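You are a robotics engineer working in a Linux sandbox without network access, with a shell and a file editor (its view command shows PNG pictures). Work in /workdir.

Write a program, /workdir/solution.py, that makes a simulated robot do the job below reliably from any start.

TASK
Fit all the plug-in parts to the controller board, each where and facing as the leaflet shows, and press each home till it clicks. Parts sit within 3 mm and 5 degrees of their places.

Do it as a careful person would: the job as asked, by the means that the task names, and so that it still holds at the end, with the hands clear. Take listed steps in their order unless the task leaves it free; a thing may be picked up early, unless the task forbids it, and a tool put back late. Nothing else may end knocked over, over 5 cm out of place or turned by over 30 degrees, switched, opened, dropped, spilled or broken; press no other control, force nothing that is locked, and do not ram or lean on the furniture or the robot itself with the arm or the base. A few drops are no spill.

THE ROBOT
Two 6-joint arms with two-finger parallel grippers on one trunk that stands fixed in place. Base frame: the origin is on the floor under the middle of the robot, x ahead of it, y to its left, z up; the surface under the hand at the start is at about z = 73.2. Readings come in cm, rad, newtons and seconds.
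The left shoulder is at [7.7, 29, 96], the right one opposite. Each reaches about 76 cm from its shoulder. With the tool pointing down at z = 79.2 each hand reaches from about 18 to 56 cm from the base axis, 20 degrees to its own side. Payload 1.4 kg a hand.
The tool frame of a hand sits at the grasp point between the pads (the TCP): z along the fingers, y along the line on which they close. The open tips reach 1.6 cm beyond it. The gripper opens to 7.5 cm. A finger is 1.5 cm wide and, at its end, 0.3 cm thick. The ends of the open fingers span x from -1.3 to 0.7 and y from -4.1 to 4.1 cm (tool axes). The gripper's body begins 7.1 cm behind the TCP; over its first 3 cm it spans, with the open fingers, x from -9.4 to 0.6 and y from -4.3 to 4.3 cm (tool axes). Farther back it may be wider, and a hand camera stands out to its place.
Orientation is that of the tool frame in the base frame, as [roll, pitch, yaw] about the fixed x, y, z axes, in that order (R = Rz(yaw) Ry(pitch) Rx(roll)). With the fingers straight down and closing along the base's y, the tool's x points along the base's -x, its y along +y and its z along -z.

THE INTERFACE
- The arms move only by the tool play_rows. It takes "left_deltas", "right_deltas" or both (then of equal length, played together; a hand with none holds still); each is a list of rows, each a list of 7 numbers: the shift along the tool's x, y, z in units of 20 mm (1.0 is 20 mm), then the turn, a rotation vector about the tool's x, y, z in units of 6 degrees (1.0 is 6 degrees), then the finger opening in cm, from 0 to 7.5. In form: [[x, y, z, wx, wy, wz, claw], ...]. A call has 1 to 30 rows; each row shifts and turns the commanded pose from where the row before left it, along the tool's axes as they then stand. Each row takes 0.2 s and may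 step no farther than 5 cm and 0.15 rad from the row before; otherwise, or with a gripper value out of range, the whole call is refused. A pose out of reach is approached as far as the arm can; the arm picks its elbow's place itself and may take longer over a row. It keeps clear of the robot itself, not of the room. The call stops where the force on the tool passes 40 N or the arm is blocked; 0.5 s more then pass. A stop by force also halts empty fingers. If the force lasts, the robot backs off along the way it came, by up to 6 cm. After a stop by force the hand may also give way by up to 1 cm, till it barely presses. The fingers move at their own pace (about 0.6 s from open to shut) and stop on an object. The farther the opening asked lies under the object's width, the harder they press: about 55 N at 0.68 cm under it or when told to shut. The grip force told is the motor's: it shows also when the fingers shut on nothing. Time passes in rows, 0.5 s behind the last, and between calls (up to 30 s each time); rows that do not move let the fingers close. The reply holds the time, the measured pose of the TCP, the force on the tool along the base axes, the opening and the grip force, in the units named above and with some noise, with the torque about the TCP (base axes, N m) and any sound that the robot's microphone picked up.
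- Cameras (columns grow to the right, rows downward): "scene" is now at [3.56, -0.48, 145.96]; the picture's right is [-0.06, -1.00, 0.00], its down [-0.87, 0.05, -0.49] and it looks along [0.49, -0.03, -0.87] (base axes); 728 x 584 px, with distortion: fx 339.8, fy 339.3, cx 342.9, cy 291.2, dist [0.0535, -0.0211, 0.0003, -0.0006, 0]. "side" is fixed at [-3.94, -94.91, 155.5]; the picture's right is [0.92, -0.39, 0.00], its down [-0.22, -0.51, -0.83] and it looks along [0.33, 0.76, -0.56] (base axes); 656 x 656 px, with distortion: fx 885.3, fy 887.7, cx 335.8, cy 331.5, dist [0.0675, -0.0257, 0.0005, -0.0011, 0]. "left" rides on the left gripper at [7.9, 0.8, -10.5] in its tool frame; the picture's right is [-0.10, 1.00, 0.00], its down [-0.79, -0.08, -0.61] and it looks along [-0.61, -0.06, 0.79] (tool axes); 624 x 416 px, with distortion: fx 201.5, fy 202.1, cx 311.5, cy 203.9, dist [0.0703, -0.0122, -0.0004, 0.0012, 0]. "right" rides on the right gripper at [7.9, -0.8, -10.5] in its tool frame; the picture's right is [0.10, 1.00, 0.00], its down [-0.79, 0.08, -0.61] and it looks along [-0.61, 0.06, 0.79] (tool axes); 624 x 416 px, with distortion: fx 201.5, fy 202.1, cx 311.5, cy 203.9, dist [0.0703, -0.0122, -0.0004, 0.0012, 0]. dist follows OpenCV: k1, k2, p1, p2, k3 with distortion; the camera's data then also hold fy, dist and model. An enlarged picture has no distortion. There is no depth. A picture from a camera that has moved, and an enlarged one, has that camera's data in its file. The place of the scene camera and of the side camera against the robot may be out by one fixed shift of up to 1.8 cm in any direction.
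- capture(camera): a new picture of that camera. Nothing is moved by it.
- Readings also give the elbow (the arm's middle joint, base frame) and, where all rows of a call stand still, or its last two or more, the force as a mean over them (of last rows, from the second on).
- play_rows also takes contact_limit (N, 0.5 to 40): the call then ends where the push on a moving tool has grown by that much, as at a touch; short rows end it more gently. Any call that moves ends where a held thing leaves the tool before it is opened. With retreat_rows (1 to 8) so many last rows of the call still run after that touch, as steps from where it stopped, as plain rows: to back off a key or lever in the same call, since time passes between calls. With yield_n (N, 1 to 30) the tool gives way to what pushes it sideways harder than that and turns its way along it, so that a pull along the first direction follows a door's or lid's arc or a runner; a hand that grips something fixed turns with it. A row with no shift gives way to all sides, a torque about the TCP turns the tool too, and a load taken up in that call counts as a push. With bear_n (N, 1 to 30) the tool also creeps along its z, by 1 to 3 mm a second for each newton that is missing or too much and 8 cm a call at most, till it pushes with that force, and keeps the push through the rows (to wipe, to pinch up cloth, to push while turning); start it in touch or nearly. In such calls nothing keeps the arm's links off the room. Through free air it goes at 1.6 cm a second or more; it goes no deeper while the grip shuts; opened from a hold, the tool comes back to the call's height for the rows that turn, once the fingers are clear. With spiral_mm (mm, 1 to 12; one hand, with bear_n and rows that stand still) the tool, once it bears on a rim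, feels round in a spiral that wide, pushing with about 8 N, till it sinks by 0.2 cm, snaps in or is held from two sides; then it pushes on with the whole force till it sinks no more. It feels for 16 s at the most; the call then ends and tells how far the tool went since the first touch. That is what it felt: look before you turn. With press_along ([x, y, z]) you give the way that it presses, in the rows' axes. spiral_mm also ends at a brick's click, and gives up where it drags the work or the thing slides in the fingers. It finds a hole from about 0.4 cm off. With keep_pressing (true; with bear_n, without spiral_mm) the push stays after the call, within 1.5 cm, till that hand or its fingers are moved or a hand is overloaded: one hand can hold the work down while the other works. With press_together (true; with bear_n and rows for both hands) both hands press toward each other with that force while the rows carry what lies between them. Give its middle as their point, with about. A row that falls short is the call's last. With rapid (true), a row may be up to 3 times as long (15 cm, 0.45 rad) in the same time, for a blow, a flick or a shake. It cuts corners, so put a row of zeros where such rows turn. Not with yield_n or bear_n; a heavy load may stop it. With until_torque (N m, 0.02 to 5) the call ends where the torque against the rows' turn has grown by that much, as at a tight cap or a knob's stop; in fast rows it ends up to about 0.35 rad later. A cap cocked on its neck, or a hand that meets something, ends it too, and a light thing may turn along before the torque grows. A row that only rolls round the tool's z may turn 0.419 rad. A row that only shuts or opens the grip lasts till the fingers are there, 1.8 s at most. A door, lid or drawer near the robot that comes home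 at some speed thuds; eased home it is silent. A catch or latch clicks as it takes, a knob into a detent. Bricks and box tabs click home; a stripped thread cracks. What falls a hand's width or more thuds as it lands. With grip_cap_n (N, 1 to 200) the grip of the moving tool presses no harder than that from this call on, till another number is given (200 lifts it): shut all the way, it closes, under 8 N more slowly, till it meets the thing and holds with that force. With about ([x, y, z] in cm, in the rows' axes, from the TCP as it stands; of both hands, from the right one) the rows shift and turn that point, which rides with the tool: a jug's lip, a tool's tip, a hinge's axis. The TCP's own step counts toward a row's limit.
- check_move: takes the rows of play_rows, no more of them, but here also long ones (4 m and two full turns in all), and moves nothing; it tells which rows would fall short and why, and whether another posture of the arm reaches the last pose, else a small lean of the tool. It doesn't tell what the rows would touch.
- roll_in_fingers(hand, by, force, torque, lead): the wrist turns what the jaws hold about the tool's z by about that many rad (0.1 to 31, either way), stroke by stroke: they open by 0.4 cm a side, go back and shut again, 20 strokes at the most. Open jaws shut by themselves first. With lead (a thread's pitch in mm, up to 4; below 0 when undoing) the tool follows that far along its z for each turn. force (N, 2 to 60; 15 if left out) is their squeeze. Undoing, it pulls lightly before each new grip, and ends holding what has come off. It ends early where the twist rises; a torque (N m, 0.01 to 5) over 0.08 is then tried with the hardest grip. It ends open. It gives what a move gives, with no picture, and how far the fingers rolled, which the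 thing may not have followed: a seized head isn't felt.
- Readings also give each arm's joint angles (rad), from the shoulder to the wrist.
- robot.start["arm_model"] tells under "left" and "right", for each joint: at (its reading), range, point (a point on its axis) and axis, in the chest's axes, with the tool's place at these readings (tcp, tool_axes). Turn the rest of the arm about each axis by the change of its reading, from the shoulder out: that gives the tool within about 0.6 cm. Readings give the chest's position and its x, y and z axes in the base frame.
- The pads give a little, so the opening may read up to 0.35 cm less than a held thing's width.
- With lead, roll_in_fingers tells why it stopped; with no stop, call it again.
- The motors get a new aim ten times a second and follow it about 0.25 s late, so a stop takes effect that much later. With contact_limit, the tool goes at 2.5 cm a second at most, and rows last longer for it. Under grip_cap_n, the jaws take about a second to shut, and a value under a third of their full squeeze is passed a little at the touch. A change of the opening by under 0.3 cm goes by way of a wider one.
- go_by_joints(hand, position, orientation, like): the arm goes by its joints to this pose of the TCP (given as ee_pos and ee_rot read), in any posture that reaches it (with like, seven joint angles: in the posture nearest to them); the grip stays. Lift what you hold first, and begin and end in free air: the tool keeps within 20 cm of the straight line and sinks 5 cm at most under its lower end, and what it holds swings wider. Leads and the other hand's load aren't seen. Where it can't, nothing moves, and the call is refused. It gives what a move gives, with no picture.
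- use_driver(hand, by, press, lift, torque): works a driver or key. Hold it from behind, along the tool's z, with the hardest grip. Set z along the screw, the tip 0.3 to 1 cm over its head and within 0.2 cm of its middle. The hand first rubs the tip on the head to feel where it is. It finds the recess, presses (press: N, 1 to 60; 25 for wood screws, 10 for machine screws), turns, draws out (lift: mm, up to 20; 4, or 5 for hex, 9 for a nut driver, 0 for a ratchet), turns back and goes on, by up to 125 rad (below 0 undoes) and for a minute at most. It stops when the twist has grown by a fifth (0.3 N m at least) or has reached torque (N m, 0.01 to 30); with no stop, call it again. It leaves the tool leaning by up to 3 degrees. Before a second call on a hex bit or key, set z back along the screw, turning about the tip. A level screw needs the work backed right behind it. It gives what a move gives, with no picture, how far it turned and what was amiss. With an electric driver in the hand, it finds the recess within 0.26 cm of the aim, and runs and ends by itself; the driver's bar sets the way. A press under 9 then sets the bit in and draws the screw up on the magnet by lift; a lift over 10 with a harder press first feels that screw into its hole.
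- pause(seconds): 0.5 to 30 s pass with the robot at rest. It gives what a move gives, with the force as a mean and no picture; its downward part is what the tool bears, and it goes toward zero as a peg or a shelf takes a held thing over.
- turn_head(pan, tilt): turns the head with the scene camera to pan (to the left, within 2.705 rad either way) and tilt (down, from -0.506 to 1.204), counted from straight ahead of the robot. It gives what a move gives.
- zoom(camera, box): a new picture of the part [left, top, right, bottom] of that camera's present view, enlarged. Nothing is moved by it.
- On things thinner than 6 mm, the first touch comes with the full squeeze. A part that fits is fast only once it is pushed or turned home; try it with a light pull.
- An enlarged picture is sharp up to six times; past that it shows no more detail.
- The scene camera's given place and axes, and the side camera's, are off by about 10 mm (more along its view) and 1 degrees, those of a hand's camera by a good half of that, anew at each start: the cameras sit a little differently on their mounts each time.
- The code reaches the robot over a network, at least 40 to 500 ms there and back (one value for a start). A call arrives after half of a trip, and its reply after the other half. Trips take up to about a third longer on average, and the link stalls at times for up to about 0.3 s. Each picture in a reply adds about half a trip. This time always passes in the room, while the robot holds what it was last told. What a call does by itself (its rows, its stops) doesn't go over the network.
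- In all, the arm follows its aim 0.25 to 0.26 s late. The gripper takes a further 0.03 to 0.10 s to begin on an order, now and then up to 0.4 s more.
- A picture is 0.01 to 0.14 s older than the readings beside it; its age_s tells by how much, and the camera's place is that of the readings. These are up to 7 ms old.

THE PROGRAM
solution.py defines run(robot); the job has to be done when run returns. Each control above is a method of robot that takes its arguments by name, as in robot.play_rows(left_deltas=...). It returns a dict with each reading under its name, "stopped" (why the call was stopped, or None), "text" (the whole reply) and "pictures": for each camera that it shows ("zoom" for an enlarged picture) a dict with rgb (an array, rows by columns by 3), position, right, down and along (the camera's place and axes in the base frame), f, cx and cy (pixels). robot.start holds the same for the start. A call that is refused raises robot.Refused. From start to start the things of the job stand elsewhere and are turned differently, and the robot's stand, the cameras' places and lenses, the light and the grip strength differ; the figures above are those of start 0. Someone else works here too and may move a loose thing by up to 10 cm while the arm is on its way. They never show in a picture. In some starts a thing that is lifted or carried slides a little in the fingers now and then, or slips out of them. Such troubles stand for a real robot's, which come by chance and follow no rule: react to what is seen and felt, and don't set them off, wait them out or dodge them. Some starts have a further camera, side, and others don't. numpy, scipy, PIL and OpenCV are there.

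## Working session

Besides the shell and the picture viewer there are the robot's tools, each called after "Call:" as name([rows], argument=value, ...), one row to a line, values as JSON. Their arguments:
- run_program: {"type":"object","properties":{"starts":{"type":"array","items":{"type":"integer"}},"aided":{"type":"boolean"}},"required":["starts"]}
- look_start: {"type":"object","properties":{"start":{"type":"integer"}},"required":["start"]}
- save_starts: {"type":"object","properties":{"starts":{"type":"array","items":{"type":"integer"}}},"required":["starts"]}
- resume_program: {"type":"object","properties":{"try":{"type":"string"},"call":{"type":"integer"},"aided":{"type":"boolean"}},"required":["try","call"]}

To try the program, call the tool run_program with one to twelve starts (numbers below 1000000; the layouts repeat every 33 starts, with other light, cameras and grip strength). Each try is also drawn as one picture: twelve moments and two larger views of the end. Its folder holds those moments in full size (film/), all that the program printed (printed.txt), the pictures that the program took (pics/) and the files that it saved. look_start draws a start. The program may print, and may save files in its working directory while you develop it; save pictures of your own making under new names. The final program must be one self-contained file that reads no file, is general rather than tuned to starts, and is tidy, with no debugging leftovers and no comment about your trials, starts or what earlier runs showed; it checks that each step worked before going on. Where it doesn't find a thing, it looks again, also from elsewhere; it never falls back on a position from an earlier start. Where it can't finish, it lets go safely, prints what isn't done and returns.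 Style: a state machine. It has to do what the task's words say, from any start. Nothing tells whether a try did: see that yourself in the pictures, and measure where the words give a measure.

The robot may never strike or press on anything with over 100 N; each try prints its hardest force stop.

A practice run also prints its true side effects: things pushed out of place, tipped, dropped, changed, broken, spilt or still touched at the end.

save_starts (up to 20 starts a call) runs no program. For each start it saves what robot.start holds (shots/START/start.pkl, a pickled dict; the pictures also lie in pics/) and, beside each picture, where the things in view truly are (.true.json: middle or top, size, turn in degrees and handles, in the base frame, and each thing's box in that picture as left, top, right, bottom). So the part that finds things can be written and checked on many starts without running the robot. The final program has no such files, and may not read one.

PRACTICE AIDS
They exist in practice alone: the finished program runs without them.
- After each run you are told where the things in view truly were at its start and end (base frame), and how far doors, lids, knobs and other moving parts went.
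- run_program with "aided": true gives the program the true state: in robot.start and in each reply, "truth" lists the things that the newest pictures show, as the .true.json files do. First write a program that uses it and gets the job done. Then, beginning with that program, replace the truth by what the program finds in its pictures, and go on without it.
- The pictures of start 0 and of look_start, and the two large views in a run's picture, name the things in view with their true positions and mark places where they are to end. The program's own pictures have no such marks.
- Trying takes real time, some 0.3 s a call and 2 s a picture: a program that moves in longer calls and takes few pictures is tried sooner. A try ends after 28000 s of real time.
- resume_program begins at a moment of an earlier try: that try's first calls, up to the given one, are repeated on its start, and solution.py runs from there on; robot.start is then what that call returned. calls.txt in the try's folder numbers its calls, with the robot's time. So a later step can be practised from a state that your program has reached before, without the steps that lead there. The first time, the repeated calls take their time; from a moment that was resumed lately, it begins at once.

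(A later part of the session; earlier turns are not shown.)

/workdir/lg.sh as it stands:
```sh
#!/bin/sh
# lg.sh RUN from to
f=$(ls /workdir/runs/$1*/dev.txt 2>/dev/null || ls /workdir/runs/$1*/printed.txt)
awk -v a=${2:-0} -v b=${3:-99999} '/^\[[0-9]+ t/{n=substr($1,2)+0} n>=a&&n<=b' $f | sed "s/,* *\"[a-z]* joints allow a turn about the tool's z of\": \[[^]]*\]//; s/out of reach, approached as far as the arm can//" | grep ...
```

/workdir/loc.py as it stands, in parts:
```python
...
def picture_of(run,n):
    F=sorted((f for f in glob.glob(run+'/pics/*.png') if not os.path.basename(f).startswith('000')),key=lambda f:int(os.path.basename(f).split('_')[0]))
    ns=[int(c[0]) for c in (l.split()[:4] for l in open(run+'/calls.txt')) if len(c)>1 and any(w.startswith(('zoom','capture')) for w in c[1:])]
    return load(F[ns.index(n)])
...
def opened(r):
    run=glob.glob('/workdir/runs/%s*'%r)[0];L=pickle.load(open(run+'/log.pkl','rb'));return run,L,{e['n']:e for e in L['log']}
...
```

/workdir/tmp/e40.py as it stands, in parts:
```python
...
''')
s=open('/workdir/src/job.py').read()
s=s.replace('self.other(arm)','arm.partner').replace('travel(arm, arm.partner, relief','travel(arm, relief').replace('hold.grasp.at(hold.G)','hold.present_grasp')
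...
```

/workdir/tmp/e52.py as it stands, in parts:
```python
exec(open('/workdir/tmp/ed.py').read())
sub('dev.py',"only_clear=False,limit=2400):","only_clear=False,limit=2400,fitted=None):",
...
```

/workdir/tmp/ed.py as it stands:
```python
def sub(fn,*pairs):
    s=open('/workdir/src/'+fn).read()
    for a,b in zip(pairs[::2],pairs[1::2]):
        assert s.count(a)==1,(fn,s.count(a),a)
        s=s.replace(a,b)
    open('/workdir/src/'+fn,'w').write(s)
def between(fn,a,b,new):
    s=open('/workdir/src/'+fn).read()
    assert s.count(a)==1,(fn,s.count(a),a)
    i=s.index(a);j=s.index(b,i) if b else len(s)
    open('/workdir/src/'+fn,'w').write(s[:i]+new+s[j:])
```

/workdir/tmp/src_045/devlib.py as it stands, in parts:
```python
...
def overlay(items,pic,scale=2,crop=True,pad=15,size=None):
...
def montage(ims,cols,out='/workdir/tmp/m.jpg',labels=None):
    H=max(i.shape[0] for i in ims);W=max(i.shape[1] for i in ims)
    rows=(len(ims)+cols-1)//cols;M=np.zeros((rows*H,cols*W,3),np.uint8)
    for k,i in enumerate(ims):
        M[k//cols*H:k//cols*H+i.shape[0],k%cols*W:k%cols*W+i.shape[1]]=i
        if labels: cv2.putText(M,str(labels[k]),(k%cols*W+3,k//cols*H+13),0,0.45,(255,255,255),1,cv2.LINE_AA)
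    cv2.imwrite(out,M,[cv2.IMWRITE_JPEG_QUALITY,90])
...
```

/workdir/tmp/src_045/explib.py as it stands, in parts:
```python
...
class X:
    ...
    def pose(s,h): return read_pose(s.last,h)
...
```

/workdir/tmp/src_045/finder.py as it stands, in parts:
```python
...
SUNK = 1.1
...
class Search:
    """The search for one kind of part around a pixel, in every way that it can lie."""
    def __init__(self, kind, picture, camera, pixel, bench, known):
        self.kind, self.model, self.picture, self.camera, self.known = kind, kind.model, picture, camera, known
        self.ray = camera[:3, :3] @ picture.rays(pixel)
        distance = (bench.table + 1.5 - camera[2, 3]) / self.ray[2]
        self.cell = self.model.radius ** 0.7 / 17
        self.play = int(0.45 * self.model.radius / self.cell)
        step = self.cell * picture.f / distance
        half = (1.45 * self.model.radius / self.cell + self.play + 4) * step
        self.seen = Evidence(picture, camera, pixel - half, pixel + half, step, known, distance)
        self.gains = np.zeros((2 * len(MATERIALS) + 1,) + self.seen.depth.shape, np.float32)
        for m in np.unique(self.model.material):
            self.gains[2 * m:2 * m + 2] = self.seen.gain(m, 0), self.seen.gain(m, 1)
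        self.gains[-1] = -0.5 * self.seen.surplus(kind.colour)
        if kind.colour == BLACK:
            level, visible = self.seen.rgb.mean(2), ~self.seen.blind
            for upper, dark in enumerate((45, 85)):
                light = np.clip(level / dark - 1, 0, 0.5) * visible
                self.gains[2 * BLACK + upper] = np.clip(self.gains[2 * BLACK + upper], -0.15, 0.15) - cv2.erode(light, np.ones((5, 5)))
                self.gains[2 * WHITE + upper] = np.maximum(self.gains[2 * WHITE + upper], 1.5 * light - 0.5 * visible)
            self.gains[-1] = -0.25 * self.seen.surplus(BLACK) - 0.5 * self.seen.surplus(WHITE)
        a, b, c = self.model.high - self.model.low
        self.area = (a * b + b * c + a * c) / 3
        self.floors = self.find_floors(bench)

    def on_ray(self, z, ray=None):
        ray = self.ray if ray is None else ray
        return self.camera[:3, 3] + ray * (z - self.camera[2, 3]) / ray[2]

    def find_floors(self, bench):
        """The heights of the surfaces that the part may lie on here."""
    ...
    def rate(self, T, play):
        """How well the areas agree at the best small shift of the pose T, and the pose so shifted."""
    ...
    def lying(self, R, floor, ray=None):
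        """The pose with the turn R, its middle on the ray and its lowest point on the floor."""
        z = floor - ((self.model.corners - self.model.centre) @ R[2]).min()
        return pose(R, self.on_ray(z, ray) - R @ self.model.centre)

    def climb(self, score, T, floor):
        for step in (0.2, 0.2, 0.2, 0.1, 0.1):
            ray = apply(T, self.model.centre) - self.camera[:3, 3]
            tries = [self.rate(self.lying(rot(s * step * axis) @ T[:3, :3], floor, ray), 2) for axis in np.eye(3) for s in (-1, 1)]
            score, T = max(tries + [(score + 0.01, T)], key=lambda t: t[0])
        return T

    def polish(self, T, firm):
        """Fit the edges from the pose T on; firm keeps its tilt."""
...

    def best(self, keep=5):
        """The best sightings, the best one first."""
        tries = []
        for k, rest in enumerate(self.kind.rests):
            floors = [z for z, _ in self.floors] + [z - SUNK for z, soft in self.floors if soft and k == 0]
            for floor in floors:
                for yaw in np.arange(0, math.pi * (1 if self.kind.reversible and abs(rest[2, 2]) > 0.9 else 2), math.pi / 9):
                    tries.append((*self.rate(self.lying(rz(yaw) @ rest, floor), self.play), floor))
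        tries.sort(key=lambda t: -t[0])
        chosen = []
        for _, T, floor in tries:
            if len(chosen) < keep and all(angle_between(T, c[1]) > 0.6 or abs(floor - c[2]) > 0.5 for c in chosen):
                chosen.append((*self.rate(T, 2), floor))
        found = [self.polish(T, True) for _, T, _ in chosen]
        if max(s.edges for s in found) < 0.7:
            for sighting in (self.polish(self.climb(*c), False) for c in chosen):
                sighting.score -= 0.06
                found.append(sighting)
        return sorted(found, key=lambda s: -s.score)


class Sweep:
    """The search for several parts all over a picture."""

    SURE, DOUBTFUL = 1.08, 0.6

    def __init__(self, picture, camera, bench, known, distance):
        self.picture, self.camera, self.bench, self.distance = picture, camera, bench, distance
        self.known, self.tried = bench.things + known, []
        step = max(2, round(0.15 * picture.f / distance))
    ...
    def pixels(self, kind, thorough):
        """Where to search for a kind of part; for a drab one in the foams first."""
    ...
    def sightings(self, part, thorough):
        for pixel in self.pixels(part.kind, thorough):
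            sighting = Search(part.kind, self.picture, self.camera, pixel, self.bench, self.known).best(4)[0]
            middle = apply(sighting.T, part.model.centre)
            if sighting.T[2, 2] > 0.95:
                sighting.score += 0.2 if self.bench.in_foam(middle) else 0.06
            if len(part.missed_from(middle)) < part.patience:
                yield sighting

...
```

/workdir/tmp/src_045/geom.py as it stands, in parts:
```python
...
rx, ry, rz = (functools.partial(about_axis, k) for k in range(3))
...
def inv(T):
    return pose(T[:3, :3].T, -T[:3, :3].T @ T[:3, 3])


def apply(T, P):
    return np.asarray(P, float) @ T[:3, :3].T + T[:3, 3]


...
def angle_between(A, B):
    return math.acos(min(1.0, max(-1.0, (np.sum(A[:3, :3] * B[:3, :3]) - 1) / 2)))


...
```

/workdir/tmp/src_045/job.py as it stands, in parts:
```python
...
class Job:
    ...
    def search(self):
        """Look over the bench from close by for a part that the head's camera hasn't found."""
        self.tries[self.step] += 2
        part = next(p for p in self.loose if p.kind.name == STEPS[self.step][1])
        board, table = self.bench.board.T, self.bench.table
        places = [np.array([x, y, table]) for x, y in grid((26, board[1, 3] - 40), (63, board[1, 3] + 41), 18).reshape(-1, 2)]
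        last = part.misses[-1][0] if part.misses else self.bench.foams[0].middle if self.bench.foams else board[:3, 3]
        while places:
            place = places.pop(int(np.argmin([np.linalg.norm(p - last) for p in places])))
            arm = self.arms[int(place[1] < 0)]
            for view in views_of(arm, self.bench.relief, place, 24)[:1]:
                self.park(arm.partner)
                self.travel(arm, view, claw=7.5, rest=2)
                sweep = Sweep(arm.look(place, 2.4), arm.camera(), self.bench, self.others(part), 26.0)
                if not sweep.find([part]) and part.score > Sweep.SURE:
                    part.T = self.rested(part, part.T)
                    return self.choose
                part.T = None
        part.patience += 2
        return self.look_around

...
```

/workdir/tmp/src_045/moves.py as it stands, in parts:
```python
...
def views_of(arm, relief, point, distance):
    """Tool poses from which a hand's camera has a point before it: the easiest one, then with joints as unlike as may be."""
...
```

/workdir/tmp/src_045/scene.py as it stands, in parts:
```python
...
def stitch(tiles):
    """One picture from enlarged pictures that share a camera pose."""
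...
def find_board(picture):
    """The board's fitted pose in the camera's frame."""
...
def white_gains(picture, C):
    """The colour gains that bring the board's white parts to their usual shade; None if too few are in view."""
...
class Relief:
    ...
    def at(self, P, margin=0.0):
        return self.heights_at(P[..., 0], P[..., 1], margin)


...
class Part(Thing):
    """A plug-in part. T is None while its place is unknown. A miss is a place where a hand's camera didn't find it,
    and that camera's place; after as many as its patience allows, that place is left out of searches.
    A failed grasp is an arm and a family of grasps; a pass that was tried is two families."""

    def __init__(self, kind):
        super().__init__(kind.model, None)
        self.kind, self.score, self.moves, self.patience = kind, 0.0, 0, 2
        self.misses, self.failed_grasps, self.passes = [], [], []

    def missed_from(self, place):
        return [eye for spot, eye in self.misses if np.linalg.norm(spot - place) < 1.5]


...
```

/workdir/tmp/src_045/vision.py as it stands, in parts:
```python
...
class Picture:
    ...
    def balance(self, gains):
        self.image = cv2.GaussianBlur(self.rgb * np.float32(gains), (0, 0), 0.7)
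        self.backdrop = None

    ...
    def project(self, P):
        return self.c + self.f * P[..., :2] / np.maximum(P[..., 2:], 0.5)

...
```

```bash
cd /workdir && ./lg.sh 045_start150 60 160 | grep -v extra | cut -c1-200 | head -120
```

```text
[60 t120 r197] approach blue driver
   plan 1.0 r y+0- tip[0.26, 0.0, 1.32] fit
   #62 locate 1.51 [-0.4  0.4 -0.2] [ 0.12 -0.15 -0.03]
   plan 1.0 r y+0- tip[0.26, 0.0, 1.32] fit
[62 t123 r200] straddle blue driver
   #63 check every row is in reach
   reach 2 calls [-0.01  0.05  0.08]
   reach 1 calls [-0.    0.11 -0.06]
[66 t128 r202] grasp blue driver
[67 t129 r203] lift blue driver
[68 t131 r204] inspect blue driver
   #69 hold 0.83 w1.29 [ 0.1 -0.9 -0.3] [-0.08  0.03  0.05]
[69 t131 r205] decide blue driver
   next 0.5 r y+0- tip[0.32, 0.03, 1.34] fit
[69 t131 r205] align blue driver
   #71 hold 0.83 w1.28 [-0.1  0.4 -0.1] [-0.01  0.    0.03]
   #71 board 0.57 [ 0.4 -0.2 -0.2] [-0.19  0.13 -0.05]
      off [-0.08 -0.21  1.63] [-0.4 -0.   0.1] F [-0. -0.  2.] e -0.06 
[71 t135 r209] set_on blue driver
   reach 1 calls [ 0.09 -0.05  0.07]
   creep False 6
   #81 hold 0.83 w1.28 [ 0.1 -0.2  0.1] [ 0.02 -0.   -0.03]
   #81 board 0.54 [-0.  0.  0.] [-0.   -0.02 -0.01]
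      TOUCH 0.77 [-0.03 -0.09 -0.08] [-0.7  0.2 -0.2] F [0. 0. 3.] e -0.06 
[81 t145 r222] press blue driver
   push -14.0 [-0.  0.  8.] z 78.81 
   push -19.0 [ 2. -0. 12.] z 78.76 
   #84 play_rows STOP None HEARD snap
   push -24.0 [ 3.  0. 16.] z 78.30 snap
   push -19.0 [ 1.  1. 14.] z 78.29 snap
   push -1.0 [-2. -1.  0.] z 78.28 snap
[89 t155 r229] verify blue driver
   #90 board 0.52 [ 0.3 -0.1  0.3] [-0.   -0.   -0.07]
   #90 home 0.77 [-0.7  0.4  0.4] [ 0.03 -0.03  0.13]
Fitted the blue driver (X).
[90 t155 r231] approach blue driver
   plan 1.0 r y+15- tip[-0.03, 0.0, 1.46] fit
   #92 locate 1.58 [-0.9 -1.4  0.6] [ 0.32 -0.14 -0.04]
   plan 1.0 r y+15- tip[-0.03, 0.0, 1.46] fit
[92 t159 r234] straddle blue driver
   #93 check every row is in reach
   reach 1 calls [0.02 0.11 0.02]
   reach 2 calls [-0.02  0.04 -0.1 ]
[96 t164 r237] grasp blue driver
[97 t165 r237] lift blue driver
[98 t167 r239] inspect blue driver
   #99 hold 0.85 w1.28 [ 0.3 -0.4 -0.2] [-0.09  0.03  0.06]
[99 t167 r240] decide blue driver
   next 0.5 r y+15- tip[0.0, 0.02, 1.58] fit
[99 t167 r240] align blue driver
   #101 hold 0.40 w0.01 [0.4 7.9 0.5] [-0.35 -0.13 -0.17]
TROUBLE the blue driver has slipped
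[101 t171 r243] recover blue driver
[104 t178 r247] look_around blue driver
[113 t179 r257] find_parts blue driver
[113 t179 r282] approach blue driver
   plan 6.5 l x-30+ tip[0.15, -0.05, 1.87] put [52. -7. 73.]
   #115 locate 1.40 [0.2 0.5 0.7] [ 0.12  0.49 -0.24]
   plan 6.5 l x-30+ tip[0.15, -0.05, 1.87] put [52. -7. 73.]
[115 t204 r294] straddle blue driver
   #116 check every row is in reach
   reach 2 calls [-0.19  0.09 -0.12]
   reach 2 calls [ 0.04 -0.03  0.02]
[120 t210 r296] grasp blue driver
[121 t212 r297] lift blue driver
[122 t214 r298] inspect blue driver
   #123 hold 0.81 w0.99 [-0.1  1.4 -1.2] [-0.14 -0.01  0.12]
[123 t214 r299] decide blue driver
   next 5.4 l x-30+ tip[0.15, -0.17, 1.9] put [52. -7. 73.]
[123 t214 r299] put_down blue driver
[128 t222 r305] approach blue driver
   plan 1.2 r y+0- tip[0.26, 0.0, 1.32] fit
   #131 locate 1.50 [-0.2  0.7  0.4] [ 0.03 -0.39 -0.  ]
   plan 1.2 r y+0- tip[0.26, 0.0, 1.32] fit
[131 t233 r311] straddle blue driver
   #132 check every row is in reach
   reach 1 calls [ 0.13 -0.14  0.12]
   reach 1 calls [ 0.05 -0.02  0.04]
[134 t236 r313] grasp blue driver
[135 t238 r314] lift blue driver
[136 t240 r315] inspect blue driver
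   #137 hold 0.80 w1.27 [-0.1 -0.4  0.2] [-0.08  0.03  0.06]
[137 t240 r316] decide blue driver
   next 0.5 r y+0- tip[0.41, 0.03, 1.27] fit
[137 t240 r316] align blue driver
   #139 hold 0.80 w1.26 [ 0.   0.3 -0. ] [-0.01  0.01  0.01]
   #139 board 0.56 [-0.2  0.2  0.1] [-0.13  0.06  0.03]
      off [-0.05 -0.27  1.75] [ 0.1 -0.2  0.2] F [ 0. -0.  2.] e -0.06 
[139 t245 r321] set_on blue driver
   reach 1 calls [ 0.08 -0.05 -0.1 ]
   creep False 6
   #149 hold 0.80 w1.26 [-0.   0.5  0.1] [ 0.01 -0.01 -0.  ]
   #149 board 0.52 [ 0.1 -0.2 -0.2] [-0.05  0.03 -0.1 ]
      TOUCH 0.93 [-0.02 -0.01 -0.07] [-0.5 -0.1 -0. ] F [-0. -1.  4.] e -0.06 
[149 t255 r329] press blue driver
   push -14.0 [0. 1. 9.] z 78.73 
   push -19.0 [-1.  0. 13.] z 78.54 
   #152 play_rows STOP None HEARD snap
   push -24.0 [ 0.  1. 18.] z 78.23 snap
   push -19.0 [-1. -0. 14.] z 78.21 snap
   push -1.0 [-2.  0.  2.] z 78.23 snap
[157 t265 r335] verify blue driver
   #158 board 0.55 [-0.1 -0.   0.1] [-0.05 -0.05  0.04]
   #158 home 0.88 [0.  0.2 0.3] [ 0.01 -0.02  0.04]
Fitted the blue driver (Y).
[158 t265 r336] search blue driver
```

```bash
cd /workdir && cat src/devlib.py; cat view.py | head -40; ls runs/045_start150/pics | head -40; cat > tmp/s1.py <<'E'
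import sys;sys.path.insert(0,'/workdir')
from loc import *
import time
run,L,log=opened('045_start150');bench=L['bench']
def head(n0,gains=None):
    tiles=[picture_of(run,n) for n in range(n0,n0+8)]
    p=stitch(tiles);b=find_board(p)
    g=white_gains(p,b.T) if gains is None else gains
    p.balance(g);return p,b.T,g
print([l for l in open(run+'/calls.txt')][:14])
E
python tmp/s1.py
```

```text
from vision import *
import json,glob,pickle,os
np.set_printoptions(precision=3,suppress=True,linewidth=170)
def load(f):
    p=json.load(open(f[:-4]+'.json'));p['rgb']=cv2.imread(f)[...,::-1]
    if 'dist' in p and p.get('dist'):
        K=np.array([[p['f'],0,p['cx']],[0,p['fy'],p['cy']],[0,0,1]]);K2=K.copy();K2[1,1]=p['f']
        p['rgb']=cv2.undistort(np.ascontiguousarray(p['rgb']),K,np.array(p['dist']),None,K2)
    q=Picture.of(p);q.name=f;return q
def logpics(run):
    L=[e for e in pickle.load(open(run+'/log.pkl','rb')) if e['reply']['pictures']]
    F=sorted(f for f in glob.glob(run+'/pics/*.png') if not os.path.basename(f).startswith('000'))
    assert len(L)==len(F),(len(L),len(F))
    return list(zip(L,F))
def overlay(items,pic,scale=2,crop=True,pad=15,size=None):
    pts=[]
    for m,C in items:
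        e=Edges(m,pic,C,2.5);pts.append(pic.project(apply(C,e.P)))
    uv=np.vstack(pts)
    if crop and len(uv):
        lo=np.maximum(uv.min(0)-pad,0).astype(int);hi=np.minimum(uv.max(0)+pad,pic.size).astype(int)
    else: lo=np.zeros(2,int);hi=pic.size
    if size: scale=size/max(hi-lo)
    im=cv2.resize(pic.rgb[lo[1]:hi[1],lo[0]:hi[0],::-1],None,fx=scale,fy=scale,interpolation=cv2.INTER_CUBIC)
    im=(255*(im/255.)**0.8).astype(np.uint8)
    for k,p in enumerate(pts):
        for q in ((p-lo+.5)*scale-.5): cv2.circle(im,(int(q[0]*16),int(q[1]*16)),10,[(0,255,255),(255,0,255),(255,255,0),(0,0,255)][k%4],-1,cv2.LINE_AA,4)
    return im
def montage(ims,cols,out='/workdir/tmp/m.jpg',labels=None):
    H=max(i.shape[0] for i in ims);W=max(i.shape[1] for i in ims)
    rows=(len(ims)+cols-1)//cols;M=np.zeros((rows*H,cols*W,3),np.uint8)
    for k,i in enumerate(ims):
        M[k//cols*H:k//cols*H+i.shape[0],k%cols*W:k%cols*W+i.shape[1]]=i
        if labels: cv2.putText(M,str(labels[k]),(k%cols*W+3,k//cols*H+13),0,0.45,(255,255,255),1,cv2.LINE_AA)
    cv2.imwrite(out,M,[cv2.IMWRITE_JPEG_QUALITY,90])
def param_fit(make,th,sig,pics,Cs,reaches=(4,3,2,2,2,2),pixels=3.):
    """joint fit of model parameters and poses"""
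    names=[k for k in th if sig.get(k,sig['*'])>0];th=dict(th);th0=dict(th);Cs=list(Cs);n=len(names)
    for reach in reaches:
        m=make(th);ms=[make({**th,k:th[k]+1e-3}) for k in names]
        data=[]
        for p,C in zip(pics,Cs):
            e=Edges(m,p,C,pixels);data.append((e,e.search(p,C,reach),np.array([(mm.points(e.box,e.place)-e.P)/1e-3 for mm in ms])))
        d=np.zeros(n)
        for it in range(3):
            N=n+6*len(pics);H=np.zeros((N,N));b=np.zeros(N);rs=[]
            for i,(p,(e,(found,normal,clear),dP)) in enumerate(zip(pics,data)):
                C=Cs[i];miss,J=edge_system(p,apply(C,e.P+np.tensordot(d,dP,1)),found,normal,apply(C,m.centre))
                Jt=np.einsum('kc,nkc->kn',J[:,3:]@C[:3,:3],dP);JJ=np.hstack([Jt,J]);w=e.weight*clear/(1+(miss/max(.7,reach*.35))**2)**2
                ix=np.r_[np.arange(n),n+6*i+np.arange(6)];H[np.ix_(ix,ix)]+=JJ.T@(JJ*w[:,None]);b[ix]+=JJ.T@(miss*w);rs.append(np.sqrt(np.sum(w*miss**2)/w.sum()))
            for j,k in enumerate(names):
                s=sig.get(k,sig['*']);H[j,j]+=1/s**2;b[j]+=(th0[k]-th[k]-d[j])/s**2
            H[np.arange(n,N),np.arange(n,N)]+=1
            x=np.linalg.solve(H,b);d+=x[:n]
            for i in range(len(pics)): Cs[i]=shifted(turned(Cs[i],x[n+6*i:n+6*i+3],apply(Cs[i],m.centre)),x[n+6*i+3:n+6*i+6])
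        for j,k in enumerate(names): th[k]+=d[j]
    sd=np.sqrt(np.diag(np.linalg.inv(H)))[:n]
    print(' '.join('%s=%.3f(%d)'%(k,th[k],1000*s) for k,s in zip(names,sd)));print('rms',np.array(rs).round(2))
    return th,Cs
"""view.py run out.jpg size cols n1 n2 ... : overlays of hand pictures (prefix r: raw, w: whole)"""
import sys;sys.path.insert(0,'/workdir/src')
from devlib import *
import job
from job import *
run=glob.glob('/workdir/runs/%s*'%sys.argv[1])[0];size=int(sys.argv[3]);cols=int(sys.argv[4])
L=pickle.load(open(run+'/log.pkl','rb'));log={e['n']:e for e in L['log']}
def picture_of(run,n):
    F=sorted((f for f in glob.glob(run+'/pics/*.png') if not os.path.basename(f).startswith('000')),key=lambda f:int(os.path.basename(f).split('_')[0]))
    calls=[l.split()[:4] for l in open(run+'/calls.txt')]
    ns=[int(c[0].strip('.:')) for c in calls if len(c)>1 and any(w.startswith(('zoom','capture')) for w in c[1:])]
    return load(F[ns.index(n)])
if __name__=='__main__':
    ims=[]
    for a in sys.argv[5:]:
        n=int(a.lstrip('rw'));e=log[n];p=picture_of(run,n);items=[]
        if e['kind']:
            m=KINDS[e['kind']].model
            if 'C2' in e: items.append((m,e['C2']))
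            elif e.get('found') is not None: items.append((m,inv(e['camera'])@e['found']))
            elif e.get('got') is not None: items.append((m,e['got']))
            elif e['T'] is not None: items.append((m,inv(e['camera'])@e['T']))
        if 'w' in a or not items: lo=np.zeros(2,int);hi=p.size
        else:
            uv=p.project(apply(items[0][1],m.outline));c=(uv.min(0)+uv.max(0))/2;h=np.ptp(uv,axis=0).max()*0.85
            lo=np.clip(c-h,0,p.size-60).astype(int);hi=np.clip(c+h,lo+60,p.size).astype(int)
        if 'board' in e: items.append((board_with([STEPS[k] for k in e['fitted']]),e['board']))
        s=size/max(hi-lo)
        im=cv2.resize(p.rgb[lo[1]:hi[1],lo[0]:hi[0],::-1],None,fx=s,fy=s,interpolation=cv2.INTER_CUBIC)
        hulls=gripper_hulls(inv(e['mount']),e['width']);p.blockers=hulls[:1]+hulls[3:]
        if 'r' not in a:
            for k,(m,C) in enumerate(items):
                E=Edges(m,p,C,3);p.blockers.append((m,C))
                for q in (p.project(apply(C,E.P))-lo+.5)*s-.5: cv2.circle(im,(int(q[0]*16),int(q[1]*16)),12,[(0,255,255),(255,0,255)][k],-1,cv2.LINE_AA,4)
        ims.append(im)
    montage(ims,cols,'/workdir/tmp/'+sys.argv[2],sys.argv[5:])
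000_left.json
000_left.png
000_right.json
000_right.png
000_scene.json
000_scene.png
000_side.json
000_side.png
004_zoom.json
004_zoom.png
005_zoom.json
005_zoom.png
006_zoom.json
006_zoom.png
007_zoom.json
007_zoom.png
009_zoom.json
009_zoom.png
010_zoom.json
010_zoom.png
011_zoom.json
011_zoom.png
012_zoom.json
012_zoom.png
015_zoom.json
015_zoom.png
018_zoom.json
018_zoom.png
020_zoom.json
020_zoom.png
023_zoom.json
023_zoom.png
025_zoom.json
025_zoom.png
029_zoom.json
029_zoom.png
032_zoom.json
032_zoom.png
034_zoom.json
034_zoom.png
['1 1.8 s go_by_joints\n', '2 3.3 s go_by_joints\n', '3 4.6 s turn_head\n', '4 4.7 s zoom\n', '5 4.8 s zoom\n', '6 4.9 s zoom\n', '7 5.0 s zoom\n', '8 5.1 s zoom\n', '9 5.2 s zoom\n', '10 5.4 s zoom\n', '11 5.5 s zoom\n', '12 12.8 s play_rows\n', '13 12.9 s zoom\n', '14 18.1 s play_rows\n']
```

```bash
cd /workdir && sed -n 100,116p runs/045_start150/calls.txt; cat > tmp/s1.py <<'E'
import sys;sys.path.insert(0,'/workdir')
from loc import *
import time
run,L,log=opened('045_start150');bench=L['bench']
def head(n0,gains=None):
    tiles=[picture_of(run,n) for n in range(n0,n0+8)]
    p=stitch(tiles);b=find_board(p)
    g=white_gains(p,b.T) if gains is None else gains
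    p.balance(g);return p,b.T,g
if __name__=='__main__':
    p0,C0,g=head(4);p1,C1,_=head(106,g)
    ims=[overlay([(BOARD,C)],p,size=700,pad=30) for p,C in ((p0,C0),(p1,C1))]
    for k,(p,C) in enumerate(((p0,C0),(p1,C1))):
        uv=p.project(apply(C,BOARD.outline));lo=(uv.min(0)-10).astype(int);hi=(uv.max(0)+10).astype(int)
        ims[k]=cv2.resize(p.rgb[lo[1]:hi[1],lo[0]:hi[0],::-1],None,fx=1.5,fy=1.5,interpolation=cv2.INTER_CUBIC)
    montage(ims,2)
    print(p0.T,p1.T,C0,C1)
E
python tmp/s1.py
```

```text
100 170.6 s play_rows
101 170.6 s zoom
102 172.8 s play_rows
103 174.6 s play_rows
104 177.6 s play_rows
105 178.6 s turn_head
106 178.7 s zoom
107 179.0 s zoom
108 179.1 s zoom
109 179.2 s zoom
110 179.3 s zoom
111 179.4 s zoom
112 179.5 s zoom
113 179.6 s zoom
114 204.3 s play_rows
115 204.4 s zoom
116 205.2 s check_move
[[  0.    -0.87   0.5    3.67]
 [ -1.    -0.     0.    -0.  ]
 [ -0.    -0.5   -0.87 146.05]
 [  0.     0.     0.     1.  ]] [[  0.    -0.87   0.5    3.67]
 [ -1.    -0.     0.    -0.  ]
 [ -0.    -0.5   -0.87 146.05]
 [  0.     0.     0.     1.  ]] [[ 1.    0.   -0.01 16.84]
 [-0.   -0.88 -0.48  3.34]
 [-0.01  0.48 -0.88 77.04]
 [ 0.    0.    0.    1.  ]] [[ 1.    0.   -0.01 16.84]
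 [-0.   -0.88 -0.48  3.34]
 [-0.01  0.48 -0.88 77.04]
 [ 0.    0.    0.    1.  ]]
```

View /workdir/tmp/m.jpg

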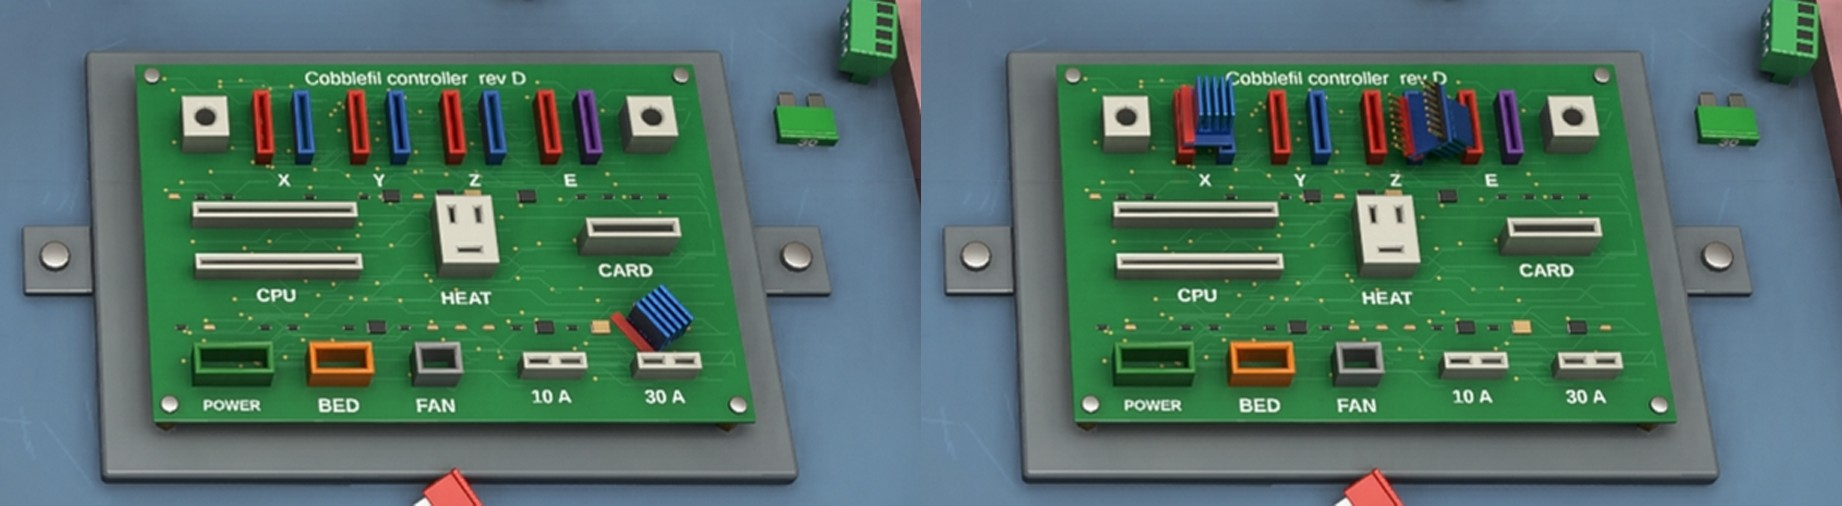

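```bash
cd /workdir && cat > tmp/s2.py <<'E'
import sys;sys.path.insert(0,'/workdir/tmp')
from s1 import *
p0,C0,g=head(4);p1,C1,_=head(106,g)
cam=bench.board.T@inv(C1)
x=Part(KINDS['blue driver']);x.T=bench.board.T@pose(None,STEPS[0][2])
sw=Sweep(p1,cam,bench,[x],85.)
kind=KINDS['blue driver']
print('true px',p1.project(apply(inv(cam),bench.board.T[:3,3]+bench.board.T[:3,:3]@[3.1,3.5,1.3])))
for th in (False,True):
    for px in sw.pixels(kind,th):
        t=time.time();S=Search(kind,p1,cam,px,bench,sw.known);b=S.best(4)
        print(th,px,apply(b[0].T,kind.model.centre),['%.2f/%.2f'%(s.score,s.edges) for s in b],'%.1fs'%(time.time()-t),S.floors)
px=p1.project(apply(inv(cam),bench.board.T[:3,3]+bench.board.T[:3,:3]@[3.1,3.5,1.3]))
S=Search(kind,p1,cam,px,bench,sw.known);b=S.best(4);print(['%.2f/%.2f'%(s.score,s.edges) for s in b])
montage([overlay([(kind.model,inv(cam)@s.T)],p1,size=300,pad=25) for s in b[:8]],4)
E
python tmp/s2.py
```

```text
true px [1755.34  504.47]
False [1299.  240.] [58.89  1.69 74.28] ['1.11/0.71', '0.70/0.50', '0.67/0.41', '0.63/0.42'] 0.2s [(np.float64(73.12099289162427), np.False_)]
False [1758.  510.] [ 41.15 -19.68  75.24] ['0.50/0.34', '0.46/0.29', '0.44/0.34', '0.41/0.27', '0.40/0.30', '0.36/0.28', '0.33/0.25', '0.31/0.22'] 0.7s [(np.float64(75.18099289162427), np.True_), (np.float64(76.08099289162426), np.True_)]
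False [1200.  939.] [21.58  6.4  74.45] ['0.29/0.32', '0.28/0.30', '0.23/0.23', '0.07/0.13', '0.07/0.10', '0.06/0.11', '0.01/0.10', '-0.00/0.11'] 0.4s [(np.float64(73.12099289162427), np.False_)]
True [1599.  498.] [ 41.87 -12.27  75.24] ['0.08/0.11', '0.06/0.09', '0.00/0.10', '-0.00/0.00', '-0.02/0.08', '-0.02/0.00', '-0.06/0.00', '-0.08/0.00'] 0.7s [(np.float64(75.18099289162427), np.True_), (np.float64(76.08099289162426), np.True_)]
True [1707.  762.] [ 29.2  -15.94  74.09] ['0.04/0.19', '0.01/0.20', '-0.06/0.13', '-0.07/0.15', '-0.08/0.12', '-0.12/0.10', '-0.13/0.12', '-0.18/0.11'] 0.4s [(np.float64(73.12099289162427), np.False_)]
True [1722.  513.] [ 41.16 -19.2   75.24] ['0.44/0.38', '0.43/0.32', '0.42/0.34', '0.41/0.35', '0.38/0.31', '0.36/0.30', '0.35/0.31', '0.27/0.24'] 0.7s [(np.float64(75.18099289162427), np.True_), (np.float64(76.08099289162426), np.True_)]
True [2499.  831.] [ 25.58 -51.35  74.09] ['-0.11/0.12', '-0.13/0.11', '-0.15/0.13', '-0.17/0.13', '-0.18/0.10', '-0.19/0.13', '-0.19/0.14', '-0.26/0.12'] 0.7s [(np.float64(73.12099289162427), np.False_)]
True [2076.  489.] [ 43.27 -35.98  74.68] ['-0.11/0.03', '-0.14/0.05', '-0.16/0.03', '-0.17/0.03', '-0.17/0.05', '-0.22/0.03', '-0.23/0.04', '-0.36/0.03'] 0.8s [(np.float64(74.62099289162427), np.True_)]
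['0.51/0.34', '0.43/0.33', '0.42/0.28', '0.42/0.26', '0.39/0.28', '0.38/0.28', '0.34/0.27', '0.30/0.22']
```

View /workdir/tmp/m.jpg

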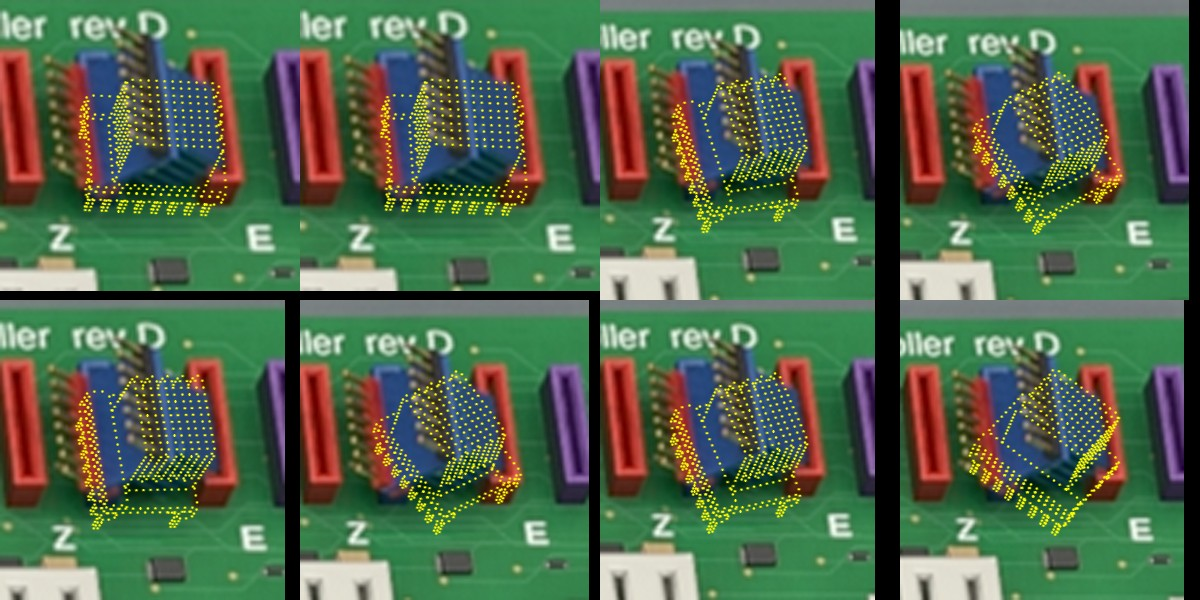

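```bash
cd /workdir && cat src/geom.py | sed -n 1,75p; cat > tmp/s3.py <<'E'
import sys;sys.path.insert(0,'/workdir/tmp')
from s1 import *
def any_turns(n):
    k=np.arange(n)+.5
    a,b=2*np.pi*k/2**.5,2*np.pi*k/1.533751168755204288118041
    r,R=np.sqrt(k/n),np.sqrt(1-k/n)
    return Rotation.from_quat(np.column_stack([r*np.sin(a),r*np.cos(a),R*np.sin(b),R*np.cos(b)])).as_matrix()
def free(S,floor,n=900,keep=10):
    tries=sorted(((*S.rate(S.lying(R,floor),S.play),floor) for R in any_turns(n)),key=lambda t:-t[0])
    chosen=[]
    for c in tries:
        if len(chosen)<keep and all(angle_between(c[1],d[1])>.6 for d in chosen): chosen.append(c)
    print(['%.2f'%c[0] for c in chosen])
    found=[S.polish(S.climb(*c),False) for c in chosen]
    print(['%.2f/%.2f'%(s.score,s.edges) for s in found])
    return sorted(found,key=lambda s:-s.score)
if __name__=='__main__':
    p0,C0,g=head(4);p1,C1,_=head(106,g)
    cam=bench.board.T@inv(C1)
    x=Part(KINDS['blue driver']);x.T=bench.board.T@pose(None,STEPS[0][2])
    kind=KINDS['blue driver']
    S=Search(kind,p1,cam,np.array([1758.,510]),bench,bench.things+[x])
    t=time.time();b=free(S,bench.board.T[2,3]+.2);print(time.time()-t)
    montage([overlay([(kind.model,inv(cam)@s.T)],p1,size=300,pad=25) for s in b[:8]],4)
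E
python tmp/s3.py
```

```text
"""Fits the plug-in parts to the controller board, in the leaflet's order.

The board and the parts are modelled as boxes and fitted to the cameras' pictures. Each hand first learns its
errors from views of the board. Loose parts are cleared off the board; then each part is picked up, turned
upright if need be by passing it between the hands, set on its socket by sight and pressed till it clicks.
The states are the methods of Job, at the end of this file. Lengths are in cm, angles in rad, forces in N."""

import functools
import itertools
import math

import cv2
import numpy as np
from scipy.spatial import ConvexHull
from scipy.spatial.transform import Rotation

# ---------------------------------------------------------------- poses (4 x 4, cm)

def unit(v):
    v = np.asarray(v, float)
    return v / max(np.linalg.norm(v), 1e-12)


def dot(a, b):
    return np.einsum("...i,...i->...", a, b)


def rot(v):
    return cv2.Rodrigues(np.asarray(v, float))[0]


def rotvec(R):
    return Rotation.from_matrix(R[:3, :3]).as_rotvec()


def about_axis(k, angle):
    """The turn about the x, y or z axis (k = 0, 1, 2) by one or many angles."""
    i, j, c, s = (k + 1) % 3, (k + 2) % 3, np.cos(angle), np.sin(angle)
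    R = np.zeros(np.shape(angle) + (3, 3))
    R[..., k, k], R[..., i, i], R[..., i, j], R[..., j, i], R[..., j, j] = 1, c, -s, s, c
    return R


rx, ry, rz = (functools.partial(about_axis, k) for k in range(3))


def pose(R=None, p=(0, 0, 0)):
    R = np.eye(3) if R is None else R
    T = np.zeros(R.shape[:-2] + (4, 4))
    T[..., :3, :3], T[..., :3, 3], T[..., 3, 3] = R, p, 1
    return T


def inv(T):
    return pose(T[:3, :3].T, -T[:3, :3].T @ T[:3, 3])


def apply(T, P):
    return np.asarray(P, float) @ T[:3, :3].T + T[:3, 3]


def shifted(T, d):
    return pose(T[:3, :3], T[:3, 3] + np.asarray(d, float))


def turned(T, v, about):
    """T turned by the rotation vector v about a point, both in T's parent frame."""
    R = rot(v)
    return pose(R @ T[:3, :3], R @ (T[:3, 3] - about) + about)


def angle_between(A, B):
    return math.acos(min(1.0, max(-1.0, (np.sum(A[:3, :3] * B[:3, :3]) - 1) / 2)))


['0.15', '0.14', '0.13', '0.12', '0.11', '0.11', '0.09', '0.09', '0.09', '0.08']
['0.93/0.57', '0.80/0.49', '0.44/0.31', '0.47/0.32', '0.41/0.32', '0.36/0.23', '0.45/0.34', '0.46/0.34', '0.41/0.30', '0.51/0.38']
2.7966816425323486
```

View /workdir/tmp/m.jpg

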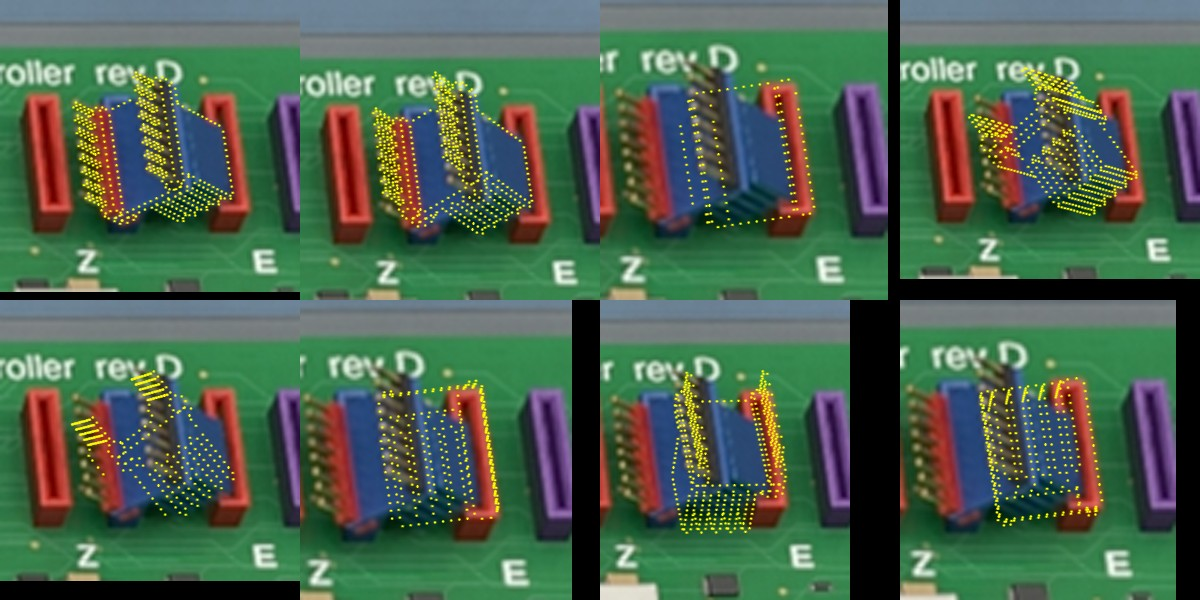

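```bash
cd /workdir && sed -n 75,172p src/geom.py | head -30; python - <<'E'
exec(open('/workdir/tmp/ed.py').read())
sub('src/geom.py','''def angle_between(A, B):''','''def spread_turns(count):
    """Turns spread evenly over all that there are."""
    k = np.arange(count) + 0.5
    a, b, r, s = 2 * math.pi * k / 2 ** 0.5, 2 * math.pi * k / 1.53375117, np.sqrt(k / count), np.sqrt(1 - k / count)
    return Rotation.from_quat(np.column_stack([r * np.sin(a), r * np.cos(a), s * np.sin(b), s * np.cos(b)])).as_matrix()


def angle_between(A, B):''')
between('src/finder.py','''    def best(self, keep=5):''','''class Sweep:''','''    def likeliest(self, poses, keep):
        """Of some poses, each with its floor, the unlike ones whose areas agree best: score, pose and floor."""
        chosen = []
        for _, T, floor in sorted(((*self.rate(T, self.play), floor) for T, floor in poses), key=lambda t: -t[0]):
            if len(chosen) < keep and all(angle_between(T, c[1]) > 0.6 or abs(floor - c[2]) > 0.5 for c in chosen):
                chosen.append((*self.rate(T, 2), floor))
        return chosen

    def resting(self):
        for k, rest in enumerate(self.kind.rests):
            for floor in [z for z, _ in self.floors] + [z - SUNK for z, soft in self.floors if soft and k == 0]:
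                for yaw in np.arange(0, math.pi * (1 if self.kind.reversible and abs(rest[2, 2]) > 0.9 else 2), math.pi / 9):
                    yield self.lying(rz(yaw) @ rest, floor), floor

    def tumbled(self):
        """Poses turned any way, each set down on what lies under it."""
        floor = self.floors[-1][0]
        for R in spread_turns(900):
            corners = apply(self.lying(R, floor), self.model.corners)
            lowest = floor - np.clip((corners[:, 2] - self.relief.at(corners)).min() + 0.15, -0.5, 1.5)
            yield self.lying(R, lowest), lowest

    def best(self, keep=5):
        """The best sightings, the best one first. Among other things, a part may lie any way."""
        def tilted(chosen):
            for sighting in (self.polish(self.climb(*c), False) for c in chosen):
                sighting.score -= 0.06
                yield sighting

        chosen = self.likeliest(self.resting(), keep)
        found = [self.polish(T, True) for _, T, _ in chosen]
        if max(s.edges for s in found) < 0.7:
            found += tilted(chosen)
        if self.crowded and max(s.edges for s in found) < 0.6 and max(s.score for s in found) > 0.25:
            found += tilted(self.likeliest(self.tumbled(), 8))
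        return sorted(found, key=lambda s: -s.score)


''')
sub('src/finder.py','''        self.floors = self.find_floors(bench)
''','''        self.floors, self.relief = self.find_floors(bench), bench.relief
        self.crowded = bench.relief.at(self.on_ray(bench.table + 1.5), 2.0) > bench.table + 0.5
''')
sub('src/job.py','''        self.tries[self.step] += 2
        part = next(p for p in self.loose if p.kind.name == STEPS[self.step][1])
''','''        self.tries[self.step] += 2
        part = next(p for p in self.loose if p.kind.name == STEPS[self.step][1] and p.T is None)
''','''            for view in views_of(arm, self.bench.relief, place, 24)[:1]:
''','''            for view in views_of(arm, self.bench.relief, place, 24)[:part.searches % 5 + 1][-1:]:
''','''part.score > Sweep.SURE:''','''part.score > max(Sweep.SURE - 0.12 * part.searches, 0.8):''','''        part.patience += 2
''','''        part.searches += 1
''')
sub('src/scene.py','''self.kind, self.score, self.moves, self.patience = kind, 0.0, 0, 2''','''self.kind, self.score, self.moves, self.searches = kind, 0.0, 0, 0''','''after as many as its patience allows, that place is left out of searches.''','''after two, and two more for each search in vain, that place is left out.''')
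sub('src/finder.py','''< part.patience:''','''< 2 + 2 * part.searches:''')
E
grep -n patience src/*.py; grep -n "heights_at\|\.at(" src/*.py | grep -o "[0-9]\.[0-9]*)" | sort | uniq -c; python tmp/s2.py
```

```text
def blend(A, B, s):
    R = A[:3, :3] @ rot(s * rotvec(A[:3, :3].T @ B[:3, :3]))
    return pose(R, (1 - s) * A[:3, 3] + s * B[:3, 3])


def wrap(a):
    return (a + math.pi) % (2 * math.pi) - math.pi


# ---------------------------------------------------------------- arm kinematics

SIDE = {"left": 1, "right": -1}
JOINT_LOW = np.array([-2.583, -1.536, 0.035, -1.536, -1.536, -2.059])
JOINT_HIGH = np.array([3.019, 2.059, 3.054, 1.536, 1.536, 2.059])
UPPER_ARM = 26.4
FOREARM = math.hypot(6.0, 24.5)
FOREARM_BEND = math.atan2(-6.0, 24.5)
LEAST_BEND = 0.2
WRIST_LINK = 7.4
WRIST_TO_TCP = np.array([4.4, 0.0, 16.64])
SHOULDER_Z = 96.0
# The robot keeps these balls on the tool (x, y, z, radius) clear of its pedestal and of the arm's own column.
PEDESTAL_EDGE, COLUMN_RADIUS = np.array([19.0, 88.0]), 9.5
GUARDED = np.array([(0, 0, 0, -2), (-4.4, 0, -6, 2.2), (-4.4, 0, -11, 1.7), (-4.4, 0, -16.6, 0.1), (8.2, 0, -11.5, -1.1),
                    (-4.4, 4, -5, 0), (-4.4, -4, -5, 0)])


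def joints_of(reply, hand):
    q = np.array(reply[hand + "_joint angles"], float)[[0, 1, 3, 4, 5, 6]]
src/finder.py:267:            if len(part.missed_from(middle)) < part.patience:
src/job.py:192:        part.patience += 2
src/scene.py:125:    and that camera's place; after as many as its patience allows, that place is left out of searches.
src/scene.py:130:        self.kind, self.score, self.moves, self.patience = kind, 0.0, 0, 2
      1 0.0)
      1 0.1)
      2 0.3)
      1 0.6)
      1 1.2)
      1 2.0)
true px [1755.34  504.47]
False [1299.  240.] [58.89  1.69 74.28] ['1.11/0.71', '0.70/0.50', '0.67/0.41', '0.63/0.42'] 0.3s [(np.float64(73.12099289162427), np.False_)]
False [1758.  510.] [ 41.15 -19.68  75.24] ['0.50/0.34', '0.46/0.29', '0.44/0.34', '0.41/0.27', '0.40/0.30', '0.36/0.28', '0.33/0.25', '0.31/0.22'] 0.9s [(np.float64(75.18099289162427), np.True_), (np.float64(76.08099289162426), np.True_)]
False [1200.  939.] [21.58  6.4  74.45] ['0.29/0.32', '0.28/0.30', '0.23/0.23', '0.07/0.13', '0.07/0.10', '0.06/0.11', '0.01/0.10', '-0.00/0.11'] 0.5s [(np.float64(73.12099289162427), np.False_)]
True [1599.  498.] [ 41.87 -12.27  75.24] ['0.08/0.11', '0.06/0.09', '0.00/0.10', '-0.00/0.00', '-0.02/0.08', '-0.02/0.00', '-0.06/0.00', '-0.08/0.00'] 0.8s [(np.float64(75.18099289162427), np.True_), (np.float64(76.08099289162426), np.True_)]
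True [1707.  762.] [ 29.2  -15.94  74.09] ['0.04/0.19', '0.01/0.20', '-0.06/0.13', '-0.07/0.15', '-0.08/0.12', '-0.12/0.10', '-0.13/0.12', '-0.18/0.11'] 0.6s [(np.float64(73.12099289162427), np.False_)]
True [1722.  513.] [ 41.16 -19.2   75.24] ['0.44/0.38', '0.43/0.32', '0.42/0.34', '0.41/0.35', '0.38/0.31', '0.36/0.30', '0.35/0.31', '0.27/0.24'] 1.0s [(np.float64(75.18099289162427), np.True_), (np.float64(76.08099289162426), np.True_)]
True [2499.  831.] [ 25.58 -51.35  74.09] ['-0.11/0.12', '-0.13/0.11', '-0.15/0.13', '-0.17/0.13', '-0.18/0.10', '-0.19/0.13', '-0.19/0.14', '-0.26/0.12'] 0.7s [(np.float64(73.12099289162427), np.False_)]
True [2076.  489.] [ 43.27 -35.98  74.68] ['-0.11/0.03', '-0.14/0.05', '-0.16/0.03', '-0.17/0.03', '-0.17/0.05', '-0.22/0.03', '-0.23/0.04', '-0.36/0.03'] 0.7s [(np.float64(74.62099289162427), np.True_)]
['0.51/0.34', '0.43/0.33', '0.42/0.28', '0.42/0.26', '0.39/0.28', '0.38/0.28', '0.34/0.27', '0.30/0.22']Traceback (most recent call last):
  File "<stdin>", line 2, in <module>
  File "<string>", line 2, in sub
FileNotFoundError: [Errno 2] No such file or directory: '/workdir/src/src/geom.py'
```

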